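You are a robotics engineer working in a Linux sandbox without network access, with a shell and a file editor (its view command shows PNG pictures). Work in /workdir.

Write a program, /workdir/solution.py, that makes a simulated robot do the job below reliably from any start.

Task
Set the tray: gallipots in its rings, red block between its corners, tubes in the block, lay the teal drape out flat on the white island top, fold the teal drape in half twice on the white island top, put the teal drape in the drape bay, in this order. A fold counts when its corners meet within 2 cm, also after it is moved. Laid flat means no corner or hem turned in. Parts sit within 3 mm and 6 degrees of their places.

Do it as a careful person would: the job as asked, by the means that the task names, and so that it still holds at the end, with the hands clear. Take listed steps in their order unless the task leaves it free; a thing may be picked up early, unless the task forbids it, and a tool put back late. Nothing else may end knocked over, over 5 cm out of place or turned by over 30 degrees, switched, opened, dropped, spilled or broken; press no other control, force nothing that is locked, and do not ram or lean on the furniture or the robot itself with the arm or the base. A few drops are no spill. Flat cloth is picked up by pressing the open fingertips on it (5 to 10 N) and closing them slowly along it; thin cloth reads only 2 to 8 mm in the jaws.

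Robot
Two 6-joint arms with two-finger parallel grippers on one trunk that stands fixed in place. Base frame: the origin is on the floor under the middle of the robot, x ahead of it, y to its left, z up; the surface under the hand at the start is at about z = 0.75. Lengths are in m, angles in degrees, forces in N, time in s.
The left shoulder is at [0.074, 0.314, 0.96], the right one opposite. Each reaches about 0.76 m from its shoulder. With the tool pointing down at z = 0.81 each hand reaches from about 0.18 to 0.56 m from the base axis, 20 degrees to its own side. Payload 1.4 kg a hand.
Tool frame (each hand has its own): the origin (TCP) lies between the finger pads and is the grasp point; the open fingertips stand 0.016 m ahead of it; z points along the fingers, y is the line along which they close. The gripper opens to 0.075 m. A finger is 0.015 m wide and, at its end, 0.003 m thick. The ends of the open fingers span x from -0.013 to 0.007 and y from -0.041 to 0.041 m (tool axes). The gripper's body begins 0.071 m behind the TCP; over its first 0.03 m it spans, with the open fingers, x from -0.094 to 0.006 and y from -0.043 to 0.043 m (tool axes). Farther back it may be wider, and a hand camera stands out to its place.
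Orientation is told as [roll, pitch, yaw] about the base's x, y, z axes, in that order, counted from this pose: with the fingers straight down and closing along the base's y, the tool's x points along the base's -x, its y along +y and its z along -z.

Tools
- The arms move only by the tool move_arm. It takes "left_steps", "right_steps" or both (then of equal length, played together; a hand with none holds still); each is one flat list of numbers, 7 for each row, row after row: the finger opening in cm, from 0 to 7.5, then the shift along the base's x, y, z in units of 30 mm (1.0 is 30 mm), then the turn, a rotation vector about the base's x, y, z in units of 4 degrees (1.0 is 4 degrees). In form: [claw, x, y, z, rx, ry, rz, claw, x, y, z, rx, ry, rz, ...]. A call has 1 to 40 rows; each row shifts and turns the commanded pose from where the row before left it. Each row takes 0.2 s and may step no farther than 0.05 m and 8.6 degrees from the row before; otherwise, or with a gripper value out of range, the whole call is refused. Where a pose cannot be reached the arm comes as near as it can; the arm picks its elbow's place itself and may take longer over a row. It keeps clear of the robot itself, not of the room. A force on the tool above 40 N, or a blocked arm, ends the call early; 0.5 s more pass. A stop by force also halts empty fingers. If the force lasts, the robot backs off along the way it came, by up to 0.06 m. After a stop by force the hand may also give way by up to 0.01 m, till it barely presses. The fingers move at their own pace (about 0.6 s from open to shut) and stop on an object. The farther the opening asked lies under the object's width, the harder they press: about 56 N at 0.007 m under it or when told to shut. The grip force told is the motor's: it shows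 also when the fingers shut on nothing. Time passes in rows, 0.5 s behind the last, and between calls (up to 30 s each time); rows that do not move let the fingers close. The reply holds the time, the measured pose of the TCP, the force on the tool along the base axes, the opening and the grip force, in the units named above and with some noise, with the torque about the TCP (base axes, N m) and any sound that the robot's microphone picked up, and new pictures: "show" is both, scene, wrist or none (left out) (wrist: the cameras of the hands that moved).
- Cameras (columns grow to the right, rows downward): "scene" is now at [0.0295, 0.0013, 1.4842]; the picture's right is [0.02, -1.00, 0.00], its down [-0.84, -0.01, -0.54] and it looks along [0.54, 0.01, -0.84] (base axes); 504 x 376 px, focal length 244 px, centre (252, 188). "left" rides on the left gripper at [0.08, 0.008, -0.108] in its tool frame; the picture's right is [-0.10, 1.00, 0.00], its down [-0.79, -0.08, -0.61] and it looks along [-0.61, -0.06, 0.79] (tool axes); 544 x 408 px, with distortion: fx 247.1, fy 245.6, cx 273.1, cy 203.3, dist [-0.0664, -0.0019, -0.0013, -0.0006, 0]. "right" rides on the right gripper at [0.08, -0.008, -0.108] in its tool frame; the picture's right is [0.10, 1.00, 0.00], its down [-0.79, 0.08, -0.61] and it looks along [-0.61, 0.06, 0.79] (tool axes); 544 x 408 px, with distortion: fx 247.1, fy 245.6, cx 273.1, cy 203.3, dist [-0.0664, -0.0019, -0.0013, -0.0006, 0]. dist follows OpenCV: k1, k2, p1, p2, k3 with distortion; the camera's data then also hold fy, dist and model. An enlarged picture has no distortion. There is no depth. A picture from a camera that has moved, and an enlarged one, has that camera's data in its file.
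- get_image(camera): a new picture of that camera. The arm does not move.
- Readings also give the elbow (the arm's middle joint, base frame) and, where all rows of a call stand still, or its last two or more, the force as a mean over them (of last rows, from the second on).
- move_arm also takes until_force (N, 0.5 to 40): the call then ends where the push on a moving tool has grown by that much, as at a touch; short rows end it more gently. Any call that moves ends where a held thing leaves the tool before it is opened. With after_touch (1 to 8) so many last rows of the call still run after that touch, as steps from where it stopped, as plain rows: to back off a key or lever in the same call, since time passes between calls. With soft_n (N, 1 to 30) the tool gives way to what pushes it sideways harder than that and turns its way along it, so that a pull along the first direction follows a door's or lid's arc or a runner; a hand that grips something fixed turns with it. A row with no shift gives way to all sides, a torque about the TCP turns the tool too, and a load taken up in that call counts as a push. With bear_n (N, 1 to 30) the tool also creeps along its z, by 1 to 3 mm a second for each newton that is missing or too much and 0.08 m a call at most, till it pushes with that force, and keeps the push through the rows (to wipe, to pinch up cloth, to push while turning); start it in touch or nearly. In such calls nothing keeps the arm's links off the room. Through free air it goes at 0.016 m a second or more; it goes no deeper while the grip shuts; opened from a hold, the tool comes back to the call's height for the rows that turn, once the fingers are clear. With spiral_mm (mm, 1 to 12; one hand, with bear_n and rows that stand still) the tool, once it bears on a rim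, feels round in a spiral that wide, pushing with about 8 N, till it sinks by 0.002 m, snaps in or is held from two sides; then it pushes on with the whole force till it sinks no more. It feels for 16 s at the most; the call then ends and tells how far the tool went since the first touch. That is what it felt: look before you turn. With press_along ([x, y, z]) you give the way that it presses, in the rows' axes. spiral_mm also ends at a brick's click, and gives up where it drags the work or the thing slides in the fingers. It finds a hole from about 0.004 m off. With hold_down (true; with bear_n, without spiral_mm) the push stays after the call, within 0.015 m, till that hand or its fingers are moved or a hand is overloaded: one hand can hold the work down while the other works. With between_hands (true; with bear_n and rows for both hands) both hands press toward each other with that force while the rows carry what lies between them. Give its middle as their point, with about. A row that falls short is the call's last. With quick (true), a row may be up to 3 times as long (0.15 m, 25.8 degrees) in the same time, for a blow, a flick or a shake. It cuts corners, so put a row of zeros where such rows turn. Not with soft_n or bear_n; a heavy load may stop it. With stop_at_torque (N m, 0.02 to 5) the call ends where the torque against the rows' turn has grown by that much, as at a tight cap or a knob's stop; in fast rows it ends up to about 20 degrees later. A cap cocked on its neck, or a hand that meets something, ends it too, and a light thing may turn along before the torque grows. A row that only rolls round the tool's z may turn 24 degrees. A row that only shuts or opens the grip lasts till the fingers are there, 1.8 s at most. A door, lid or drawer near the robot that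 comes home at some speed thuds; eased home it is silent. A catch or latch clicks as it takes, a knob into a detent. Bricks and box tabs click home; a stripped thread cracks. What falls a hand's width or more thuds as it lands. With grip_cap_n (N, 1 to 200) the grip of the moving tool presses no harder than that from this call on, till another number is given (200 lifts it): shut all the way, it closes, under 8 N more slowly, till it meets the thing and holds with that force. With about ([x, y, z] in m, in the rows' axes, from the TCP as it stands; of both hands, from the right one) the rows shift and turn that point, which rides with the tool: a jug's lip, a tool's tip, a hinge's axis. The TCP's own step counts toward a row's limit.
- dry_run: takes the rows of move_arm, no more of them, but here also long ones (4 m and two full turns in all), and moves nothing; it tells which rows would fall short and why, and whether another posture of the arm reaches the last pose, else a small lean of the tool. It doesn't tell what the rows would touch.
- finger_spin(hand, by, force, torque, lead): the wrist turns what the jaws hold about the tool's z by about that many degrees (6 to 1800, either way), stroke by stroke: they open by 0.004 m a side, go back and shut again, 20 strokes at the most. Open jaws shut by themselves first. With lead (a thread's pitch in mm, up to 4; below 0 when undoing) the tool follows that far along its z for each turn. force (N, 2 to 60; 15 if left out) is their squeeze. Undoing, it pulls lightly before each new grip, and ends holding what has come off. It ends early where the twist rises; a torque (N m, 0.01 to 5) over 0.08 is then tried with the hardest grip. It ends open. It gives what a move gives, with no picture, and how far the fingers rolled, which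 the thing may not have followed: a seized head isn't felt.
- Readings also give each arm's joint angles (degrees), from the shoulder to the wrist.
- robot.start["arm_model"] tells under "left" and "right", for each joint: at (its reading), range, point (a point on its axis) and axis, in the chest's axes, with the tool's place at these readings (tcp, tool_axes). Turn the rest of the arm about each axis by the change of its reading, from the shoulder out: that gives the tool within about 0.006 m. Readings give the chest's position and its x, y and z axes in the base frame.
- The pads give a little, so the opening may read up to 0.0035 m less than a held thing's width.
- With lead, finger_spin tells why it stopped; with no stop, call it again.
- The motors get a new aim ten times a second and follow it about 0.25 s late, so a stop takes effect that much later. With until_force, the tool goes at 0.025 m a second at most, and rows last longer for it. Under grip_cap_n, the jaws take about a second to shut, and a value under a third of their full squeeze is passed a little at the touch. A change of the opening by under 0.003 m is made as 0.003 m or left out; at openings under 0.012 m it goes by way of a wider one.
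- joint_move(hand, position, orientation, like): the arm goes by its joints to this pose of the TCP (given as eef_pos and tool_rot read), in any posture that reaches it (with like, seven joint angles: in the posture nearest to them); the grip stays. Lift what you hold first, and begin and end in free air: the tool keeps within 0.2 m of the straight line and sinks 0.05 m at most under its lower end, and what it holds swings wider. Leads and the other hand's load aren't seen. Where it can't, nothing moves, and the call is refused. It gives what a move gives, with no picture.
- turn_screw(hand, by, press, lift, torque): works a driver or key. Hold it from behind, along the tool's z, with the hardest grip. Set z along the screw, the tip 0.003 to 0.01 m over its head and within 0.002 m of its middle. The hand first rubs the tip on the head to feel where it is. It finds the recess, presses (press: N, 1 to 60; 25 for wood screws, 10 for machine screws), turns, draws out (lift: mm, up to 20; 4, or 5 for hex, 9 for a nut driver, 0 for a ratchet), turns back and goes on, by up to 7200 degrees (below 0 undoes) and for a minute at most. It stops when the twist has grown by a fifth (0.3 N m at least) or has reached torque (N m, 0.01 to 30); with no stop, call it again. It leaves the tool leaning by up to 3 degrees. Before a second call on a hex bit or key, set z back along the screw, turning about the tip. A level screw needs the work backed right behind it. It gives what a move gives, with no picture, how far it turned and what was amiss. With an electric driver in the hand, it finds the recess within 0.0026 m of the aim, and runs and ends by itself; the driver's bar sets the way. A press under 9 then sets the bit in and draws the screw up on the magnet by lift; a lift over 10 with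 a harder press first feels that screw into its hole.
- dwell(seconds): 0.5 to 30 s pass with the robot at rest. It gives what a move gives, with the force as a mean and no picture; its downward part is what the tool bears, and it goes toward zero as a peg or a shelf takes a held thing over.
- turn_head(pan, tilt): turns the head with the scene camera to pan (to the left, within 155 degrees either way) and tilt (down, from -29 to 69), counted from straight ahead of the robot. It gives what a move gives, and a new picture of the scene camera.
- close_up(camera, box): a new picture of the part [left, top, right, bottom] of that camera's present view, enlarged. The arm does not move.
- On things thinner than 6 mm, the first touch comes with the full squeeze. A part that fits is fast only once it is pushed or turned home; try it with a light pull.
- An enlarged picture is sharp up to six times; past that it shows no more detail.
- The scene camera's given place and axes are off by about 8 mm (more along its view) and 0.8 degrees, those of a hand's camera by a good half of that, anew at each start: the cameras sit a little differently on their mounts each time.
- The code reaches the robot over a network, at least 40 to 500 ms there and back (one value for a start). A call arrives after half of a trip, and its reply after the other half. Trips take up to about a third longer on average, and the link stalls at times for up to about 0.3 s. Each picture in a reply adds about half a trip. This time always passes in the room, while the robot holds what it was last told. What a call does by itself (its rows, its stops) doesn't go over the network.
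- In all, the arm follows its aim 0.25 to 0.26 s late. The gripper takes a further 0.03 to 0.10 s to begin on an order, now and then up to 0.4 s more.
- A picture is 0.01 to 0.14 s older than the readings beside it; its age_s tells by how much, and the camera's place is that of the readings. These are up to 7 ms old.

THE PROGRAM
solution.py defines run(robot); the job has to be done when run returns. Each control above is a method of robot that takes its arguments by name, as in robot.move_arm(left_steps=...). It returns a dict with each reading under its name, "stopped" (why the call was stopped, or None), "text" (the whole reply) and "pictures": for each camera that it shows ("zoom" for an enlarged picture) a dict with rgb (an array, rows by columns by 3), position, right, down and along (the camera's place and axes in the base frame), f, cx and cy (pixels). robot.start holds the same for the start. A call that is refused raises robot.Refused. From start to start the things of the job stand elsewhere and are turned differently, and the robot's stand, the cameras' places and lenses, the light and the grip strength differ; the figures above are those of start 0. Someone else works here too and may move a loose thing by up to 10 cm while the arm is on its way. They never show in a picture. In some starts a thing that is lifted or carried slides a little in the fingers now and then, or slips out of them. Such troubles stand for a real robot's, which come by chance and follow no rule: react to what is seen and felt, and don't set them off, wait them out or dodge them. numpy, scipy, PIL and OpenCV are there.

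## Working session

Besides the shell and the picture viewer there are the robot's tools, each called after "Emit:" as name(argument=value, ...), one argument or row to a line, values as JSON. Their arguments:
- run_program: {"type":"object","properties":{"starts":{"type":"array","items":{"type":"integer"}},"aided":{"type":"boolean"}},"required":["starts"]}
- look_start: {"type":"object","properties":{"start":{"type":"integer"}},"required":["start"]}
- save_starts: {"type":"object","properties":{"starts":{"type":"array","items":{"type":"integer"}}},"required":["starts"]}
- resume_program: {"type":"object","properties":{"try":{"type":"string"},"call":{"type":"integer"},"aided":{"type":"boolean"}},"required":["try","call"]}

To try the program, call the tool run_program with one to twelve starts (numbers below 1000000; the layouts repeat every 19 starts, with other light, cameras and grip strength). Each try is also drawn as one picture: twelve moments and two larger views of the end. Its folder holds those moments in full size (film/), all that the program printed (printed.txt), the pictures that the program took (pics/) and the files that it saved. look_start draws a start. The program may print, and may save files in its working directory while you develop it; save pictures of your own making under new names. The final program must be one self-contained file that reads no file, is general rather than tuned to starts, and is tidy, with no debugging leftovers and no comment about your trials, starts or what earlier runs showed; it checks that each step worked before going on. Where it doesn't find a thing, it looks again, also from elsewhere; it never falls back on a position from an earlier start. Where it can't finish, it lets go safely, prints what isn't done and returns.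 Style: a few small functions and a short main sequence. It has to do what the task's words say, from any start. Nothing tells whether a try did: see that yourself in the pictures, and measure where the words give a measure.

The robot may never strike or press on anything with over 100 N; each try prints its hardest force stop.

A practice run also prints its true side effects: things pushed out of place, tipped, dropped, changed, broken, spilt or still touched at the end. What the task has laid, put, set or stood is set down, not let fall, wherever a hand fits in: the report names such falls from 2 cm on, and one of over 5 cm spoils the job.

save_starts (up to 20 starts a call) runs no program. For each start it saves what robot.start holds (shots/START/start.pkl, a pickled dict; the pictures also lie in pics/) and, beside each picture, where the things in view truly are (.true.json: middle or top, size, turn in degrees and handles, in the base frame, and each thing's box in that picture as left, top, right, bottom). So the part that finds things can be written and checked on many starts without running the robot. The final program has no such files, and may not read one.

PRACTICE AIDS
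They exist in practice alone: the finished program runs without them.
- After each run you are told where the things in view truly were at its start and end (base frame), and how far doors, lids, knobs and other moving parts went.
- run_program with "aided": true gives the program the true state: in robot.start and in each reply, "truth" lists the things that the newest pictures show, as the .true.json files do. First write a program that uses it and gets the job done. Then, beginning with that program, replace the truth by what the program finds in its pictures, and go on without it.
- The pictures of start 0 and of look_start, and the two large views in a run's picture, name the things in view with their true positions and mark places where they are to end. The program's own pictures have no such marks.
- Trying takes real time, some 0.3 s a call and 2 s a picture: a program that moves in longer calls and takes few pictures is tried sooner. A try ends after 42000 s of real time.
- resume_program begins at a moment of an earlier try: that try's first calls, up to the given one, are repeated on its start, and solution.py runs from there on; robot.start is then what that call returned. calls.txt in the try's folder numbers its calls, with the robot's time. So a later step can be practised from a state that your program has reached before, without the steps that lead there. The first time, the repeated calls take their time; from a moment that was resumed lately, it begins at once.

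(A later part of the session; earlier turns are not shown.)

```bash
cd /workdir; cat dev/p2_calib.py
```

```text
# ---------------------------------------------------------------- outlines and shapes

def colours(view, blur=0.7):
    return cv2.split(cv2.GaussianBlur(view.rgb, (0, 0), blur))


def grown(mask, pixels):
    return cv2.dilate(mask.astype(np.uint8), np.ones((3, 3)), iterations=int(pixels)) > 0


def blobs(mask, least=10):
    """The connected parts of a mask, largest first."""
    count, labels, stats, _ = cv2.connectedComponentsWithStats(mask.astype(np.uint8))
    areas = stats[1:, cv2.CC_STAT_AREA]
    return [labels == index + 1 for index in np.argsort(-areas)[:40] if areas[index] >= least]


def pixels_of(mask):
    return np.argwhere(mask)[:, ::-1]


def outline(view, mask, shade):
    """Pixels round a mask, each moved to where the shade rises most steeply outwards."""
    contours = cv2.findContours(mask.astype(np.uint8), cv2.RETR_LIST, cv2.CHAIN_APPROX_NONE)[0]
    pixels = np.vstack([contour[:, 0] for contour in contours if len(contour) > 10] + [np.zeros((0, 2), int)])
    if not len(pixels):
        return pixels
    pixels = pixels[::1 + len(pixels) // 1500]
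    soft = cv2.GaussianBlur(mask.astype(np.float32), (0, 0), 1.2)
    slope = np.stack([cv2.Sobel(soft, -1, 1, 0), cv2.Sobel(soft, -1, 0, 1)], axis=-1)
    out = -unit(slope[pixels[:, 1], pixels[:, 0]] + 1e-6)
    steps = np.arange(-2.5, 4.1, 0.25)
    profile = sample(shade, pixels[:, None] + out[:, None] * steps[:, None])
    rise = profile[:, 4:] - profile[:, :-4]
    best, top = rise.argmax(1), rise.max(1)
    weight = np.maximum(rise - 0.6 * top[:, None], 0) * (np.abs(np.arange(rise.shape[1]) - best[:, None]) < 7)
    pixels = pixels + out * (weight @ steps[2:-2] / (weight.sum(1) + 1e-9))[:, None]
    return pixels[(top > 6) & (best > 0) & (best < rise.shape[1] - 1) & view.shows(pixels)]


def box_distance(x, y, half_x, half_y):
    dx, dy = np.abs(x) - half_x, np.abs(y) - half_y
    return np.hypot(np.maximum(dx, 0), np.maximum(dy, 0)) + np.minimum(np.maximum(dx, dy), 0)


def robust_fit(misses, start, sizes, scales):
    """Least squares that heeds outliers less and less."""
    for scale in scales:
        fit = least_squares(misses, start, loss="cauchy", f_scale=scale, x_scale=sizes, max_nfev=30)
        start = fit.x
    return fit


# ---------------------------------------------------------------- the tray's blue marks

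# The tray's frame lies on its floor, in the middle of the row of marks, x towards the drape bay.
RINGS = np.array([[0, 0.0894, 0], [0, 0.0194, 0]])
CORNERS = np.array([0, -0.0738, 0])
MARK_HEIGHT = 0.006
BAY = np.array([0.186, 0, 0])
TRAY_RIM = np.array([[-0.057, 0.13, 0.016], [-0.057, -0.13, 0.016], [0.313, -0.13, 0.016], [0.313, 0.13, 0.016]])


def marks_distance(points):
    """Distance of tray points from the rings and corners, which both widen towards their tops."""
    x, y, z = points.T
    flare = 0.0016 * np.maximum(0, 2 * z / MARK_HEIGHT - 1)
    radius = np.minimum(*[np.hypot(x, y - ring[1]) for ring in RINGS])
    x, y = np.abs(x) - 0.0199, np.abs(y - CORNERS[1]) - 0.0341
    wall, leg = (0.0031 - flare) / 2, 0.00665
    return np.minimum.reduce([np.maximum(radius - 0.0249, 0.0208 + flare - radius),
                              box_distance(x + wall, y + leg, wall, leg), box_distance(x + leg, y + wall, leg, wall)])


def marks_misses(camera, rays):
    """How far rays from a camera, posed in the tray's frame, are from grazing the marks."""
    rays = rays @ camera[:3, :3].T
    return np.min([marks_distance(meet_level(camera[:3, 3], rays, z)) for z in np.linspace(0, MARK_HEIGHT, 5)], axis=0)


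def blue_mask(view):
    red, green, blue = colours(view)
    blueness = (blue - red) / (blue + red + 8)
    sure = (blueness > 0.28) & (blue > green * 1.15) & (blue - red > 20)
    maybe = ((blueness > 0.17) & (blue > green * 1.05)) | (red < 22)
    return cv2.morphologyEx((maybe & grown(sure, max(3, view.lens[0, 0] / 60))).astype(np.uint8),
                            cv2.MORPH_CLOSE, np.ones((3, 3))) > 0


def tray_frame(place):
    return frame(level(place, FLOOR), turn(UP * place[2]))


def grid_of(xs, ys, z):
    return np.stack([*np.meshgrid(xs, ys, indexing="ij"), np.full((len(xs), len(ys)), z)], axis=-1)


def search_tray(view):
    """Where a whole picture shows the marks, as x, y and turn, or None."""
    red, _, blue = colours(view, 0.5)
    grid = grid_of(np.arange(0.1, 0.75, 0.002), np.arange(-0.5, 0.65, 0.002), FLOOR + MARK_HEIGHT / 2)
    blueness = view.sample(np.clip((blue - red) / (blue + red + 30), 0, 0.3), grid)
    patch = grid_of(np.arange(-35, 36) * 0.002, np.arange(-70, 71) * 0.002, 0.0)
    best = (0.45, None)
    for yaw in np.radians(np.arange(-30, 31, 3)):
        marks = marks_distance(patch.reshape(-1, 3) @ turn(UP * yaw)).reshape(patch.shape[:2]) < 0.0005
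        match = cv2.matchTemplate(blueness, cv2.GaussianBlur(marks.astype(np.float32), (0, 0), 1.3),
                                  cv2.TM_CCOEFF_NORMED)
        row, column = np.unravel_index(match.argmax(), match.shape)
        if match.max() > best[0]:
            best = (match.max(), np.r_[grid[row + 35, column + 70, :2], yaw])
    return best[1]


def sight_marks(view, tray, doubt=0.06, hidden=None):
    """The camera's pose in the tray's frame and the covariance of that finding, or None."""
    pixels = outline(view, blue_mask(view), view.rgb[..., 0] * 0.8 + view.rgb[..., 1] * 0.2)
    if hidden is not None:
        pixels = pixels[~hidden[tuple(np.round(pixels).astype(int).T[::-1])]]
    guess, rays = np.linalg.inv(tray) @ view.pose, view.local_rays(pixels)
    points = meet_level(guess[:3, 3], rays @ guess[:3, :3].T, 0.003)
    near = marks_distance(points) < doubt + 0.005
    rays, points = rays[near], points[near][::1 + near.sum() // 100]
    if len(rays) < 120:
        return None

    def camera(twist):
        return frame(twist[:3], turn(twist[3:])) @ guess

    def misses(twist, skip, stiffness):
        pose = camera(twist)
        return np.r_[marks_misses(pose, rays[::skip]) * guess[2, 3] / pose[2, 3], twist[2:] * [4, 1, 1, 1] * stiffness]

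    def mismatch(twist):
        return np.clip(marks_distance(points @ turn(twist[3:]).T + twist[:3]), 0, 0.006).sum()
    shifts, starts = np.arange(-doubt, doubt + 1e-6, 0.005), []
    for start in sorted((np.array([x, y, 0, 0, 0, yaw * doubt]) for x in shifts for y in shifts for yaw in (-1.2, 0, 1.2)),
                        key=mismatch):
        if len(starts) < 3 and all(np.linalg.norm((start - other)[:2]) > 0.012 for other in starts):
            starts.append(start)
    sizes = [0.002] * 3 + [0.02] * 3
    rough = min((robust_fit(lambda twist: misses(twist, 4, 0.002 / doubt), start, sizes, [0.006, 0.002])
                 for start in starts), key=lambda fit: fit.cost)
    fit = robust_fit(lambda twist: misses(twist, 1, 0.0003 / doubt), rough.x, sizes, [0.001, 0.0004])
    if np.percentile(np.abs(fit.fun), 70) > 0.0007 or np.linalg.norm(fit.x[3:]) > 0.17 or abs(fit.x[2]) > 0.03:
        return None
    return camera(fit.x), np.linalg.inv(fit.jac.T @ fit.jac + 1e-9 * np.eye(6)) * 0.0008 ** 2


def sight_fingertips(view, arm):
    """Rays to the two open fingertips in the camera's axes, or None."""
    shade, tips = cv2.GaussianBlur(view.rgb.max(2), (0, 0), 0.7), []
    for column, row in view.project(placed(arm.pose, FINGERTIPS)).astype(int):
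        part = cv2.resize(shade[row - 35:row + 45, column - 30:column + 30], None, fx=4, fy=4,
                          interpolation=cv2.INTER_CUBIC)
        dark, bright = np.percentile(part[-40:], 15), np.median(part[:60])
        finger = [blob for blob in blobs(part < dark + 0.4 * (bright - dark)) if blob[-1].any()]
        if bright < 2 * dark or not finger:
            return None
        columns, rows = pixels_of(finger[0]).T
        tips.append([column - 30.4 + columns[rows < rows.min() + 8].mean() / 4, row - 35.4 + rows.min() / 4])
    return unit(view.local_rays(tips))


FINGERTIPS = np.array([[0.003, 0.0392, 0.0155], [0.003, -0.0392, 0.0155]])
ARM_DOUBT = np.r_[np.radians([0.6, 0.6, 0.8, 3, 3, 3]), [0.005] * 3, np.radians([0.45] * 3)]
HEAD_DOUBT = np.r_[0.006, 0.006, 0.012, np.radians([0.8] * 3)]
SIGHT_DOUBT = np.r_[[0.001] * 3, np.radians([0.2] * 3)]


def calibrate(rig, place, sightings, fingertips):
    """Finds the tray's place and the errors of arms and cameras that agree with all sightings."""
    owners = {rig.left: slice(3, 15), rig.right: slice(15, 27), None: slice(27, 33)}
    doubts = np.r_[ARM_DOUBT, ARM_DOUBT, HEAD_DOUBT]
    weights = [np.linalg.cholesky(np.linalg.inv(spread + np.diag(SIGHT_DOUBT ** 2))).T for *_, spread in sightings]

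    def misses(values):
        found = [values[3:] / doubts]
        for (arm, view, camera, _), weight in zip(sightings, weights):
            twist = np.linalg.inv(tray_frame(values)) @ view.correct(view.told, values[owners[arm]])
            found.append(weight @ gap(np.eye(4), twist @ np.linalg.inv(camera)))
        for arm, on_tool, rays in fingertips:
            mount = values[owners[arm]][6:]
            expected = placed(np.linalg.inv(shifted(on_tool, mount[:3], mount[3:])), FINGERTIPS)
            found.append(np.ravel(unit(expected) - rays) / 0.003)
        return np.concatenate(found)
    values = least_squares(misses, np.r_[place, np.zeros(30)], loss="soft_l1", f_scale=2, x_scale=0.01).x
    for arm in rig.arms:
        arm.offsets, arm.mount = np.split(values[owners[arm]], 2)
    rig.head_errors = values[owners[None]]
    rig.scene.refresh()
    return tray_frame(values)


def rest_pose(arm):
    side = np.sign(arm.points[0, 1])
    return hand_pose([0.17, side * 0.53, 0.94], side * 50)


def viewing_pose(point, yaw, lean, distance):
    """A hand pose from which the camera sees the point above the fingertips."""
    pose = hand_pose(point, yaw, lean)
    eye, sight = np.array([0.08, 0, -0.108]), unit(np.array([-0.22, 0, 0.97]))
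    return shifted(pose, -pose[:3, :3] @ (eye + sight * distance))


def head_views(rig):
    """Whole pictures from the head, first towards the middle of the work and then round about."""
    for pan, tilt in ((-6, 58), (-30, 55), (20, 55), (0, 45)):
        rig.scene = rig.view(rig.call("turn_head", pan=pan, tilt=tilt)["pictures"]["scene"])
        yield rig.scene


def get_bearings(rig):
    """Finds the tray, and learns from its marks how the cameras and the hands really stand."""
    rig.travel({arm: rest_pose(arm) for arm in rig.arms})
    place = next((place for place in map(search_tray, head_views(rig)) if place is not None), None)
    if place is None:
        raise Failed("the tray's marks were not found")
    tray, sightings, fingertips = tray_frame(place), [], []
    view = rig.zoom(placed(tray, [[-0.04, 0.14, 0], [0.04, -0.14, 0]]))
    seen = sight_marks(view, tray, 0.015)
    if not seen:
        raise Failed("the tray's marks were not made out")
    sightings.append((None, view, *seen))
    for arm in rig.arms:
        wanted, middle = len(sightings) + 4, arm.bearing(tray[:3, 3]) * 0.7
        for yaw, lean, distance in ((-40, 10, 0.24), (0, 0, 0.18), (40, 15, 0.22), (0, 28, 0.2),
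                                    (-20, 20, 0.26), (20, 10, 0.26)):
            poses = (viewing_pose(placed(tray, [0, -0.002 * more, 0]), middle + yaw, lean + more, distance)
                     for more in range(0, 36, 4))
            pose = next((pose for pose in poses if arm.reaches(pose)), None)
            if pose is None:
                continue
            rig.travel({arm: pose})
            view = rig.look(arm)
            seen, tips = sight_marks(view, tray), sight_fingertips(view, arm)
            if seen:
                sightings.append((arm, view, *seen))
            if tips is not None:
                fingertips.append((arm, np.linalg.inv(arm.told) @ view.told, tips))
            if len(sightings) == wanted:
                break
        if len(sightings) < wanted - 1:
            raise Failed(f"the {arm.side} hand's camera did not find the tray's marks")
        rig.travel({arm: rest_pose(arm)})
    return calibrate(rig, place, sightings, fingertips)
```

```bash
cd /workdir; cat dev/p4_drape_sight.py dev/p5_drape.py
```

```text
# ---------------------------------------------------------------- seeing the drape

CLOTH = TOP + 0.002                # height of the drape's hems
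DRAPE = np.array([0.412, 0.353])    # its length and width


def teal_mask(view):
    """The drape's pixels, with those that its sheen makes pale."""
    red, green, blue = colours(view)
    hue, strength = (blue < 1.12 * green) & (blue > red), (green - red - 4) / (green + red + 1)
    _, labels = cv2.connectedComponents((hue & (strength > 0.075)).astype(np.uint8))
    sure = np.bincount(labels[hue & (strength > 0.22)], minlength=labels.max() + 1)
    return (sure > np.maximum(20, 0.02 * np.bincount(labels.ravel())))[labels] & (labels > 0)


def teal_outline(view, z=CLOTH):
    """Points along the drape's outline, where it shows against something light."""
    mask = teal_mask(view)
    if mask.sum() < 100:
        return np.zeros((0, 3))
    pixels = outline(view, mask, view.rgb[..., 0])
    lightest = cv2.dilate(colours(view)[0], np.ones((7, 7)))[tuple(np.round(pixels).astype(int).T[::-1])]
    return view.on_level(pixels[lightest > 1.3 * np.median(view.rgb[..., 0][mask]) + 15], z)


def flat_points(points):
    return np.asarray(points, np.float32)[:, :2].copy()


def survey_drape(rig):
    """The drape's outline in an enlarged picture from the head."""
    for view in head_views(rig):
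        patches = [view.on_level(pixels_of(blob), CLOTH) for blob in blobs(teal_mask(view), 300)]
        patch = next((patch for patch in patches if np.linalg.norm(patch.mean(0)[:2]) < 0.85), None)
        if patch is not None and view.shows(view.project(patch)).all():
            hull = cv2.convexHull(flat_points(patch))
            points = teal_outline(rig.zoom(np.vstack([patch + [0.03, 0.03, 0], patch - [0.03, 0.03, 0]])))
            points = points[[cv2.pointPolygonTest(hull, point, True) > -0.015 for point in flat_points(points)]]
            if len(points) > 100:
                return points
    raise Failed("the drape was not found")


def near_hem(points):
    """The left and right ends of the longest straight side that faces the robot."""
    hull = cv2.approxPolyDP(cv2.convexHull(flat_points(points)), 0.012, True)[:, 0]
    ends = max(zip(hull, np.roll(hull, -1, axis=0)), key=lambda side: side[0][1] - side[1][1])
    return [level(end, CLOTH) for end in ends]


def four_corners(points):
    """The corners of an outline: near left, near right, far right and far left."""
    yaw = wrapped(cv2.minAreaRect(flat_points(points))[2], 90)
    return np.array([points[(points @ toward(yaw + angle)).argmax()] for angle in (135, 225, 315, 45)])


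def side_lengths(corners):
    return np.linalg.norm(corners - np.roll(corners, -1, axis=0), axis=1)


def sight_corner(points, guess, along, inward, doubt):
    """The corner of an outline, near the guess, from which its sides run these two ways; or None."""
    near = points[np.linalg.norm((points - guess)[:, :2], axis=1) < doubt + 0.015]
    if not len(near):
        return None
    corner = near[(near @ (along + inward)).argmin()]
    sides = [(np.abs((points - corner) @ a - 0.017) < 0.013) & (np.abs((points - corner) @ b) < 0.015)
             for a, b in ((along, inward), (inward, along))]
    found = np.linalg.norm((corner - guess)[:2]) < doubt and min(side.sum() for side in sides) >= 3
    return corner if found else None


def sight_hem(points, guess, inward):
    """The point of an outline that lies straight in or out from the guess; or None."""
    depth, aside = (points - guess) @ inward, (points - guess) @ np.cross(UP, inward)
    depth = depth[(np.abs(aside) < 0.025) & (np.abs(depth) < 0.03)]
    return guess + inward * np.median(depth) if len(depth) >= 6 else None


def lies_flat(points):
    """Whether an outline is that of the whole drape, with no corner or hem turned in."""
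    corners = four_corners(points)
    shortfall = DRAPE[[1, 0, 1, 0]] - side_lengths(corners)
    polygon = flat_points(corners)
    astray = np.percentile([abs(cv2.pointPolygonTest(polygon, point, True)) for point in flat_points(points)], 99)
    return np.abs(shortfall).max() < 0.02 and astray < 0.018


# ---------------------------------------------------------------- holding the drape by a hem

FINGER_END = 0.016
BESIDE = 0.008                 # a hem is taken with one finger on it and one so far beside it
PRESS = 10
LEANS, ROLLS = np.arange(-20, 51, 5), np.arange(-42, 91, 6)
P = dict(bite=0.028, slack=0.018, reach=0.012, land=0.003, bite2=0.032, reach2=0.012, sweep=0.025)


class Hold:
    """A hand's place on a hem, so far along it from a corner; `inward` points across the hem into the cloth."""

    def __init__(self, arm, corner, along, reach, inward, side, lean=0, roll=0):
        self.arm, self.corner, self.along, self.reach, self.inward = arm, corner, along, reach, inward
        self.side, self.lean, self.roll = side, lean, roll

    @property
    def tip(self):
        return placed(self.arm.pose, [0, 0, FINGER_END])

    def pose(self, tip, lean, roll):
        """The tool's pose, leaning along the hem and rolled inwards about it, with the fingertips there."""
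        upright = hand_pose(tip, heading(self.inward) + 90 * self.side, lean)
        axes = turn(np.cross(self.inward, UP) * np.radians(roll)) @ upright[:3, :3]
        return frame(tip - axes[:, 2] * FINGER_END, axes)

    def sight(self, view, doubt):
        """Finds the corner, and the hand's place on the hem, in a picture; tells whether both show."""
        points = teal_outline(view)
        corner = sight_corner(points, self.corner, self.along, self.inward, doubt)
        hem = None if corner is None else sight_hem(points, corner + self.along * self.reach, self.inward)
        if hem is not None:
            self.corner, self.hem = corner, level(hem, TOP)
        return hem is not None

    def ease(self, tips, roll, other, rolls=ROLLS, force=0):
        """The lean and roll nearest to the wanted ones that reach these places at ease beside the other arm."""
        best = (np.inf, None)
        for cost, *tilt in sorted((1.5 * abs(a - self.lean) + abs(b - roll), a, b) for a in LEANS for b in rolls):
            if cost >= best[0]:
                break
            for tip in tips:
                cost += self.arm.strain(self.pose(tip, *tilt), other, force) / len(tips) if cost < best[0] else 0
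            best = min(best, (cost, tilt), key=lambda option: option[0])
        if best[1] is None:
            raise Failed(f"the drape is out of the {self.arm.side} arm's reach")
        return best[1]


def look_at_hem(rig, hold, tilt):
    """Brings the hand over its place on the hem, and returns a picture that shows the corner."""
    arm = hold.arm
    for back, doubt in ((0.07, 0.04), (0.15, 0.12), (0.07, 0.04), (0.11, 0.12), (0.07, 0.04)):
        tip = level(hold.corner + hold.along * hold.reach + hold.inward * 0.01, TOP)
        away = unit(UP * 0.4 - hold.pose(tip, *hold.ease([tip], tilt, NO_BALLS))[:3, 2])
        over = tip + away * back
        rig.travel({arm: hold.pose(over, *hold.ease([tip + UP * 0.01, over], tilt, rig.hull_beside(arm)))})
        view = rig.look(arm)
        if hold.sight(view, doubt) and doubt < 0.05:
            return view
    raise Slipped("the drape's hem was not where it had been seen")


def scoop(rig, hold, tilt, bite):
    """Presses one fingertip on the cloth and sweeps the hem up against it with the other."""
    arm = hold.arm
    for bite in bite + np.array([0, 0.003, 0.006, 0.009]):
        arm.opening = opening = bite + BESIDE
        view = look_at_hem(rig, hold, tilt)
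        for _ in range(4):
            tip = hold.hem + hold.inward * (bite - opening / 2)
            lean, _ = hold.ease([tip, tip + hold.inward * opening / 2], tilt, rig.hull_beside(arm), [tilt], PRESS)
            lower = rig.press(arm, hold.pose(tip, lean, tilt), PRESS)
            view.refresh()
            hold.sight(view, 0.04)
            off = (hold.tip - hold.hem) @ hold.inward + opening / 2 - bite
            log('NOTE press', arm.side, round(lower, 4), 'lean', lean, 'off', round(off, 4), 'J3', round(np.degrees(arm.angles[2])))
            if abs(lower) < 0.004 and abs(off) < 0.004:
                break
        inner = level(hold.tip + hold.inward * opening / 2, TOP)
        widths = np.r_[np.arange(opening - 0.005, 0.0115, -0.005), 0]
        poses = [hold.pose(inner - hold.inward * max(width, 0.003) / 2, lean, tilt) for width in widths]
        if rig.play({arm: arm.aims(poses, -PRESS * UP)}, {arm: widths}):
            rig.grip([arm], 0)
        rig.move({arm: [shifted(poses[-1], UP * 0.012)]}, speed=0.05, learn=False)
        hold.taken = (inner - hold.hem) @ hold.inward
        log('NOTE scoop', arm.side, arm.width, 'taken', round(hold.taken, 4), 'reach', round((inner - hold.corner) @ hold.along, 4))
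        if arm.width > 0.0008:
            hold.reach, hold.start, hold.lean = (inner - hold.corner) @ hold.along, inner, lean
            return
        rig.grip([arm], opening)
        rig.move({arm: [shifted(poses[0], UP * 0.05)]})
    raise Failed("the drape's hem could not be picked up")


def carry(rig, ways, rolls=None, speed=0.12, spare=0):
    """Takes the fingertips of each hold through its points, all in step."""
    last, paths = {hold: hold.tip for hold in ways}, {hold.arm: [] for hold in ways}
    hulls = {arm: arm.hull(arm.angles + arm.offsets) for arm in rig.arms}
    for index, ends in enumerate(zip(*ways.values())):
        count = int(max(np.linalg.norm(end - last[hold]) for hold, end in zip(ways, ends)) / (0.6 * speed)) + 1
        for tips in np.linspace(list(last.values()), ends, count + 1)[1:]:
            for hold, tip in zip(ways, tips):
                arm, other = hold.arm, hulls[rig.other(hold.arm)]
                pose = hold.pose(tip, *hold.ease([tip + spare], hold.roll if rolls is None else rolls[index], other))
                paths[arm].append(pose)
                hulls[arm] = arm.hull(arm.solve(pose)[0] + arm.offsets)
        last = dict(zip(ways, ends))
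    rig.move(paths, speed=speed)
    if any(hold.arm.opening == 0 and hold.arm.width < 0.0008 for hold in ways):
        raise Slipped("the drape slipped out of the fingers")


def let_go(rig, holds, way, stroke, surface=TOP):
    """Sets the hem down, opens the fingers towards the side where it is to fall, and strokes it down that way."""
    widths, aims = [0.012, 0.026, 0.04], {}
    for hold in holds:
        pose = shifted(hold.arm.pose, UP * (surface + 0.003 - hold.tip[2]))
        for _ in range(2):
            lower = rig.press(hold.arm, pose, 4)
            log('NOTE touch', hold.arm.side, round(lower, 4), (hold.arm.pose - pose)[:2, 3], 'roll', np.degrees(np.arcsin(pose[:3, 2] @ way)).round())
            if abs(lower) < 0.006:
                break
        closing = pose[:3, 1] * np.sign(pose[:3, 1] @ way)
        opened = [shifted(hold.arm.pose, closing * width / 2 + UP * (0.003 + max(0, -closing[2]) * width)) for width in widths]
        aims[hold.arm] = hold.arm.aims(opened, np.zeros(3))
    rig.play(aims, {hold.arm: widths for hold in holds})
    if stroke:
        rig.move({hold.arm: [shifted(hold.arm.pose, way * stroke + UP * 0.002)] for hold in holds}, speed=0.06, learn=False)
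    carry(rig, {hold: hold.tip + np.outer([0, -stroke], way) + np.outer([0.035, 0.09], UP) for hold in holds})
    for hold in holds[::-1]:
        rig.travel({hold.arm: rest_pose(hold.arm)})


def easiest(arm, poses, other=NO_BALLS, force=0):
    """The first of some lists of poses that the arm takes at ease, else the least awkward one."""
    best = (np.inf, None)
    for option in poses:
        strain = max(arm.strain(pose, other, force) for pose in option)
        if strain == 0:
            return option
        best = min(best, (strain, option), key=lambda found: found[0])
    if best[1] is None:
        raise Failed(f"a place is out of the {arm.side} arm's reach")
    return best[1]


def slide_cloth(rig, arm, point, shift, force=5):
    """Presses the shut fingertips on the top layer of the cloth and slides it along."""
    ends = [level(point, CLOTH), level(point + shift, CLOTH)]
    hands = (hand_pose([0, 0, 0], arm.bearing(point) + yaw, lean) for lean in range(0, 51, 5) for yaw in (0, 45, -45, 90, -90))
    start, end = easiest(arm, ([shifted(hand, tip - hand[:3, 2] * FINGER_END) for tip in ends] for hand in hands),
                         rig.hull_beside(arm), force)
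    arm.opening = 0.012
    rig.travel({arm: shifted(start, UP * 0.04)})
    for _ in range(3):
        if abs(rig.press(arm, start, force)) < 0.004:
            break
    start, way = arm.pose, unit(shift)
    done, push = 0.0, force * (0.5 * way - UP)
    for _ in range(3):
        lead = np.linalg.norm(shift) - done if done else 0
        steps = np.linspace(done, np.linalg.norm(shift) + lead, 2 + int(np.linalg.norm(shift) / 0.006))[1:]
        rig.play({arm: arm.aims([shifted(start, way * step) for step in steps], push)})
        done = (arm.point - start[:3, 3]) @ way
        log('NOTE slide', start[:3, 3], shift, arm.point - start[:3, 3])
        if done > np.linalg.norm(shift) - 0.002:
            break
    rig.move({arm: [shifted(arm.pose, UP * 0.012), shifted(arm.pose, UP * 0.07)]}, speed=0.08, learn=False)


# ---------------------------------------------------------------- spreading, folding and stowing the drape

def within_reach(rig):
    """The ends of the drape's near hem, after they have been pushed clear of the robot."""
    for _ in range(3):
        left, right = near_hem(survey_drape(rig))
        across = unit(left - right)
        ends = [(rig.left, left, -across), (rig.right, right, across)]
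        close = [(arm, end, along) for arm, end, along in ends if end[0] < 0.258]
        for arm, end, along in close:
            slide_cloth(rig, arm, end + np.cross(across, UP) * 0.05 + along * 0.05, toward(0) * (0.28 - end[0]))
            rig.travel({arm: rest_pose(arm)})
        if not close:
            return left, right
    raise Failed("the drape's hem lies too near the robot")


def spread(rig, tray):
    """Lifts the drape by its near hem till it hangs free, swings it out and lays it down towards the robot."""
    left, right = within_reach(rig)
    across = unit(left - right)
    inward = np.cross(across, UP)
    holds = [Hold(rig.left, left, -across, P['reach'], inward, -1), Hold(rig.right, right, across, P['reach'], inward, -1)]
    for hold in holds:
        scoop(rig, hold, 1, 0.029)
    high = DRAPE[0] - holds[0].taken + 0.035
    carry(rig, {hold: [hold.start + inward * 0.1 + UP * 0.17, hold.start + inward * 0.12 + UP * high] for hold in holds},
          [20, 60])
    rim = placed(tray, TRAY_RIM).min(0)
    corner = level([max(0.262, rim[0] - 0.017), min(-0.088, rim[1] - 0.04)], TOP)
    span, run = np.linalg.norm(holds[0].start - holds[1].start), 0.625 - corner[0]
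    for hold in holds:
        hold.inward, hold.lean = toward(0), 0
    ends = {hold: corner + [hold.taken, -holds[0].reach - aside, 0] for hold, aside in zip(holds, (0, span))}
    carry(rig, {hold: [end + [run - 0.135, 0, high]] for hold, end in ends.items()}, [75])
    rig.call("dwell", seconds=1.5)
    path = np.array([[run, 0, high], [run - 0.02, 0, run - 0.02], [0.2, 0, 0.225], [0.03, 0, 0.065]])
    carry(rig, {hold: end + path for hold, end in ends.items()}, [75, 70, 45, 10], speed=0.23)
    carry(rig, {hold: [end + UP * 0.02] for hold, end in ends.items()}, speed=0.08)
    let_go(rig, holds, toward(180), 0)


def smooth(rig):
    """Draws the far corners forward where a ridge keeps a side short."""
    corners = four_corners(survey_drape(rig))
    for near, far, other in (corners[[0, 3, 2]], corners[[1, 2, 3]]):
        way, short = unit(far - near), DRAPE[0] - np.linalg.norm(far - near)
        if short > 0.014:
            slide_cloth(rig, rig.right, far - way * 0.06 + unit(other - far) * 0.045, way * (short - 0.006))
    rig.travel({rig.right: rest_pose(rig.right)})


def fold(rig, holds, length, tilt, bite, crease):
    """Lifts a hem, which draws the opposite one nearer, and lays its corners on that one's.

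    The crease comes to lie so far from where the lifted hem was.
    """
    way = holds[0].inward
    for hold in holds[::-1]:
        scoop(rig, hold, tilt, bite)
        carry(rig, {hold: [hold.start + UP * 0.015]}, speed=0.08)
    span, half, ahead = np.linalg.norm(holds[0].start - holds[1].start), length / 2 - bite, crease - 0.02 - bite
    carry(rig, {hold: hold.start + hold.along * P['slack'] / 2 + np.outer([0, ahead, ahead, ahead + 0.005], way)
                + np.outer([0.06, half, half + 0.06, half], UP) for hold in holds})
    free = {hold: hold.corner + way * (crease + length / 2) for hold in holds}
    for short, up in (([], []), ([0.45], [0.68]), ([0.22, 0.07], [0.42, 0.22])):
        ends = {hold: level(free[hold] + hold.along * hold.reach - way * (hold.taken + P['land']), TOP) for hold in holds}
        closer = max(0, np.linalg.norm(ends[holds[0]] - ends[holds[1]]) - span) / 2
        if short:
            carry(rig, {hold: ends[hold] + (closer + P['slack'] / 2) * hold.along + half * (np.outer(up, UP) - np.outer(short, way))
                        for hold in holds}, speed=0.1)
        for hold in holds if len(short) < 2 else []:
            seen = sight_corner(teal_outline(rig.look(hold.arm)), free[hold], hold.along, -way, 0.07)
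            log('NOTE free', hold.arm.side, None if seen is None else (seen[:2], (seen - free[hold])[:2]))
            free[hold] = free[hold] if seen is None else seen
    for hold in holds:
        hold.roll = max(hold.roll, 6)
    carry(rig, {hold: [ends[hold] + closer * hold.along + UP * 0.02] for hold in holds}, speed=0.1, spare=way * 0.04)
    rig.settle({hold.arm: shifted(hold.arm.pose, ends[hold] + closer * hold.along + UP * 0.018 - hold.tip) for hold in holds}, 0.002, 2)
    log('NOTE closer', round(closer, 4), 'tips', [hold.tip for hold in holds], [np.degrees(hold.arm.angles[2]).round() for hold in holds])
    probe(rig, 'over')
    let_go(rig, holds, way, P['sweep'], CLOTH)


def fold_across(rig, tray):
    """The first fold: the left hem goes over onto the right one."""
    near, _, _, far = four_corners(survey_drape(rig))
    along = unit(far - near)
    way = np.cross(along, UP)
    crease = min(-0.055, placed(tray, TRAY_RIM)[:, 1].min() - 0.03)
    fold(rig, [Hold(rig.left, near, along, P['reach'], way, 1, roll=6),
               Hold(rig.right, far, -along, P['reach'], way, 1, lean=35, roll=-24)],
         DRAPE[1], 1, P['bite'], (near[1] + far[1]) / 2 - crease)


def fold_lengthwise(rig):
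    """The second fold: the strip's near end goes over onto its far end."""
    left, right, far_right, far_left = four_corners(survey_drape(rig))
    way = unit(far_left + far_right - left - right)
    across = np.cross(UP, way)
    fold(rig, [Hold(rig.left, left, -across, 0.02, way, -1),
               Hold(rig.right, right, across, P['reach2'], way, 1, lean=35, roll=-6)], DRAPE[0], 3, P['bite2'], 0.045)


def stow(rig, tray):
    """Takes the folded drape by its left side and draws it into the bay."""
    near, right, _, far = corners = four_corners(survey_drape(rig))
    along, width = unit(far - near), side_lengths(corners)[[0, 2]].mean()
    hold = Hold(rig.left, near, along, np.linalg.norm(far - near) / 2, np.cross(along, UP), 1)
    scoop(rig, hold, 5, 0.035)
    probe(rig, 'held')
    hanging = width - hold.taken
    end = placed(tray, BAY + [0, width / 2 - hold.taken, 0])
    hold.inward = -tray[:3, 1]
    aside = level([end[0], hold.start[1] + 0.03], TOP + hanging - 0.015)
    carry(rig, {hold: [hold.start + UP * 0.07, aside]})
    probe(rig, 'up')
    carry(rig, {hold: [end + hold.inward * 0.11 + UP * (hanging - 0.015), end + hold.inward * 0.03 + UP * 0.05, end + UP * 0.012]})
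    probe(rig, 'in')
    let_go(rig, [hold], -hold.inward, 0)
```

```bash
cd /workdir; cat dev/d0.py dev/e18.py dev/dbg.py; cat tmp/vm.py
```

```text
def begin(robot):
    if robot.start['time']>1:
        rig,st=restore(robot); return rig,st['tray']
    rig=Rig(robot); tray=get_bearings(rig)
    log('tray',tray[:3,3],heading(tray[:3,0]),TRUTH['transfer tray'][0]['centre'],rig.head_errors)
    dump(rig,'cal',tray=tray); return rig,tray
def set_tubes(rig,tray):
    for a in rig.arms: a.obstacles=np.array([[*placed(tray,CORNERS+[0,s,z]),0.016] for s in(-0.015,0.015) for z in (0.072,0.05)])
PROBE=[True]
def probe(rig,name):
    if PROBE[0]: log('NOTE probe',name); snap(rig)
def report(rig,name,tray):
    pts=survey_drape(rig); c=corners(); log('NOTE',name,'flat',lies_flat(pts),'sides',side_lengths(four_corners(pts)),'AB DC AD BC AC BD',[int(1000*np.linalg.norm(c[i]-c[j])) for i,j in((0,1),(3,2),(0,3),(1,2),(0,2),(1,3))])
    dump(rig,name,tray=tray)
def set_tubes(rig,tray):
    rim=np.vstack([np.linspace(a,b,16) for a,b in zip(TRAY_RIM,np.roll(TRAY_RIM,1,0))])
    for a in rig.arms: a.obstacles=np.vstack([np.c_[placed(tray,rim)-UP*0.008,np.full(64,0.014)],[[*placed(tray,CORNERS+[0,s,z]),0.016] for s in(-0.015,0.015) for z in (0.072,0.05)]])
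def holds_of(rig,st):
    hs=[]
    for a,d in zip(rig.arms,st['holds']):
        h=Hold.__new__(Hold); h.__dict__.update(d); h.arm=a; hs.append(h)
    return hs
LAYOUTS={0: [0.434, -0.245], 1: [0.413, -0.225], 2: [0.353, -0.274], 3: [0.429, -0.178], 4: [0.443, -0.259], 5: [0.461, -0.187], 6: [0.432, -0.176], 7: [0.428, -0.198], 8: [0.418, -0.247], 9: [0.462, -0.344], 10: [0.485, -0.261], 11: [0.469, -0.171], 12: [0.436, -0.18], 13: [0.36, -0.146], 14: [0.379, -0.332], 15: [0.414, -0.339], 16: [0.407, -0.274], 17: [0.376, -0.252], 18: [0.411, -0.253]}
def layout(robot):
    c=np.array([t for t in robot.start['truth'] if t['name']=='teal drape'][0]['centre'][:2])
    return min(LAYOUTS,key=lambda k:np.linalg.norm(c-LAYOUTS[k]))
def inspect(rig,arm,p,yaws=(90,)):
    box=p+np.array([[.045,.045,0],[-.045,-.045,0],[.045,-.045,0],[-.045,.045,0]])
    for yaw in yaws:
        pose,=easiest(arm,([viewing_pose(p,yaw+dy,lean,0.2)] for lean in range(5,56,5) for dy in (0,-20,-40,-60)),rig.hull_beside(arm))
        rig.travel({arm:pose}); rig.zoom(box,arm)
def true_nudges(rig):
    R=rig.right
    for rnd in range(3):
        rig.travel({R:rest_pose(R)}); c=corners(rig); moved=False
        for top,bot in ((0,1),(3,2)):
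            p=level(c[bot],CLOTH)
            rig.zoom(p+np.array([[.06,.06,0],[-.06,-.06,0]]))
        for top,bot in ((0,1),(3,2)):
            p=level(c[bot],CLOTH); e=level(c[bot]-c[top],0)
            if rnd==0: inspect(rig,R,p)
            if np.linalg.norm(e)>0.006 and rnd<2:
                a=unit(level(c[2]+c[1]-2*c[bot],0)); b=np.cross(UP,a); b*=np.sign(b[1])
                slide_cloth(rig,R,level(c[top],CLOTH)+0.02*(a+b),e); moved=True
        if not moved: break
    rig.travel({R:rest_pose(R)})
def run(robot):
    k=layout(robot)
    P.update([dict(),dict(sweep=0),dict(reach=.045,reach2=.025),dict(reach=.045,reach2=.025,sweep=0)][k%4]); log('NOTE',P)
    rig,tray=begin(robot); set_tubes(rig,tray)
    try:
        spread(rig,tray); report(rig,'laid',tray)
        smooth(rig); report(rig,'flat',tray)
        fold_across(rig,tray); report(rig,'fold1',tray)
        c=corners()
        for i in (1,2): inspect(rig,rig.right,level(c[i],CLOTH))
        rig.travel({rig.right:rest_pose(rig.right)})
        fold_lengthwise(rig); report(rig,'fold2',tray)
        c=corners(); inspect(rig,rig.right,level(c[2],CLOTH)); rig.travel({rig.right:rest_pose(rig.right)})
        stow(rig,tray); report(rig,'bay',tray)
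    except Failed as e:
        import traceback; log('NOTE FAILED',e,[fr.name for fr in traceback.extract_tb(e.__traceback__)]); snap(rig)

# ---- development only
import builtins, pickle, time
np.set_printoptions(precision=4,suppress=True,linewidth=200)
_LOG=open("log.txt","w")
def log(*a): builtins.print(*a,file=_LOG,flush=True)
TRUTH={}
_call=Rig.call
_N=[0]
_T=[time.process_time()]
def call(self,tool,**kw):
    cpu=time.process_time()-_T[0]
    r=_call(self,tool,**kw); _N[0]+=1; _T[0]=time.process_time()
    if r.get('truth'):
        names={t['name'] for t in r['truth']}
        for n in names: TRUTH[n]=[t for t in r['truth'] if t['name']==n]
    s=f"#{_N[0]} {tool} t={r.get('time')}"+(f" cpu={cpu:.1f}" if cpu>1 else '')
    for a in self.arms:
        if a.side+'_steps' in kw:
            e=''
            if hasattr(a,'goal'): e='err '+str(((a.forward(a.angles)[0]-a.forward(a.goal)[0])[:3,3]*1000).round(1))+str(np.degrees(a.angles-a.goal).round(1))
            s+=f" | {a.side[0]} n={len(kw[a.side+'_steps'])//7} at {a.point} {e} F{a.force} w={a.width} g={r[a.side+'_grasp_force']}"
    s+=' '+str({k:v for k,v in kw.items() if not k.endswith('_steps')} or '')
    extra=[l for l in r['text'].split('\n') if not l.startswith(('time','left_','right_','chest','head','left joints','right joints')) and 'times; it has' not in l]
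    log(s,*extra)
    return r
Rig.call=call
_view=Rig.view
VIEWS=[]
def view(self,picture,arm=None):
    v=_view(self,picture,arm); v.n=_N[0]
    pickle.dump(dict(n=_N[0],picture={k:x for k,x in picture.items()},pose=v.pose,side=arm and arm.side,tool=arm.pose if arm else None,width=arm.width if arm else None,arms=[a.pose for a in self.arms],state=[{k:x for k,x in a.__dict__.items()} for a in self.arms],head=self.head_errors,truth=dict(TRUTH)),open(f'view_{_N[0]:03d}.pkl','wb'))
    return v
Rig.view=view
def dump(rig,name,**extra):
    pickle.dump(dict(arms=[{k:v for k,v in a.__dict__.items()} for a in rig.arms],head=rig.head_errors,scene=(rig.scene.told,rig.scene.lens),n=_N[0],**extra),open(name+'.pkl','wb'))
    log('DUMP',name,'at call',_N[0])
def drape_truth(rig):
    t=TRUTH.get('teal drape')
    if t: log('DRAPE',{k:v for k,v in t[0].items() if k not in('name','corners')}); return np.array(t[0]['own_corners'])

def restore(robot):
    import base64
    st=pickle.loads(base64.b64decode(STATE))
    rig=Rig.__new__(Rig); rig.robot=robot; rig.arms=[]
    for d in st['arms']:
        a=Arm.__new__(Arm); a.obstacles=np.zeros((0,4)); a.__dict__.update(d); rig.arms.append(a)
    rig.left,rig.right=rig.arms; rig.head_errors=st['head']; _N[0]=st['n']
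    rig.look()
    return rig,st
def corners(rig=None):
    if rig: rig.look()
    t=TRUTH['teal drape'][0]; c=np.array(t['own_corners'])
    log('DRAPE',(c[:,:3]*1000).round().astype(int).tolist(),{k:v for k,v in t.items() if k not in('name','corners','own_corners','box','centre','size')})
    return c
def snap(rig,pts=None):
    c=corners(rig) if pts is None else pts
    m=np.array(TRUTH['teal drape'][0]['centre']); pts=np.vstack([c,m])
    return rig.zoom(np.vstack([pts+[0.06,0.06,0],pts-[0.06,0.06,0]]))

_clear=Rig.clearance
def clearance(self,aims):
    c=_clear(self,aims)
    if c<0.03: log('NOTE clearance',round(c,3))
    return c
Rig.clearance=clearance
# vm.py cols scale run:n run:n ... (n may be 'z' for all scene zooms after call 24, 'last')
exec(open('/workdir/tmp/dev.py').read())
cols,sc=int(sys.argv[1]),float(sys.argv[2]); ims=[]
for a in sys.argv[3:]:
    run,ns=a.split(':'); run=glob.glob(f'/workdir/runs/{run.replace("_","_start")}')[0].split('/')[-1]
    for n in ns.split(','):
        V=views(run)
        if n=='z': L=[k for k in V if k>24 and lv(run,k).d['side'] is None and lv(run,k).lens[0,0]>300]
        elif n=='w': L=[k for k in V if k>24 and lv(run,k).d['side']]
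        elif n[0]=='-': L=[V[int(n)]]
        else: L=[int(n)]
        for k in L:
            im=cv2.resize(bgr(lv(run,k)),None,fx=sc,fy=sc,interpolation=cv2.INTER_AREA); cv2.putText(im,f'{a.split(":")[0]}#{k}',(3,12),0,0.42,(0,0,255)); ims.append(im)
tile(ims,cols)
```

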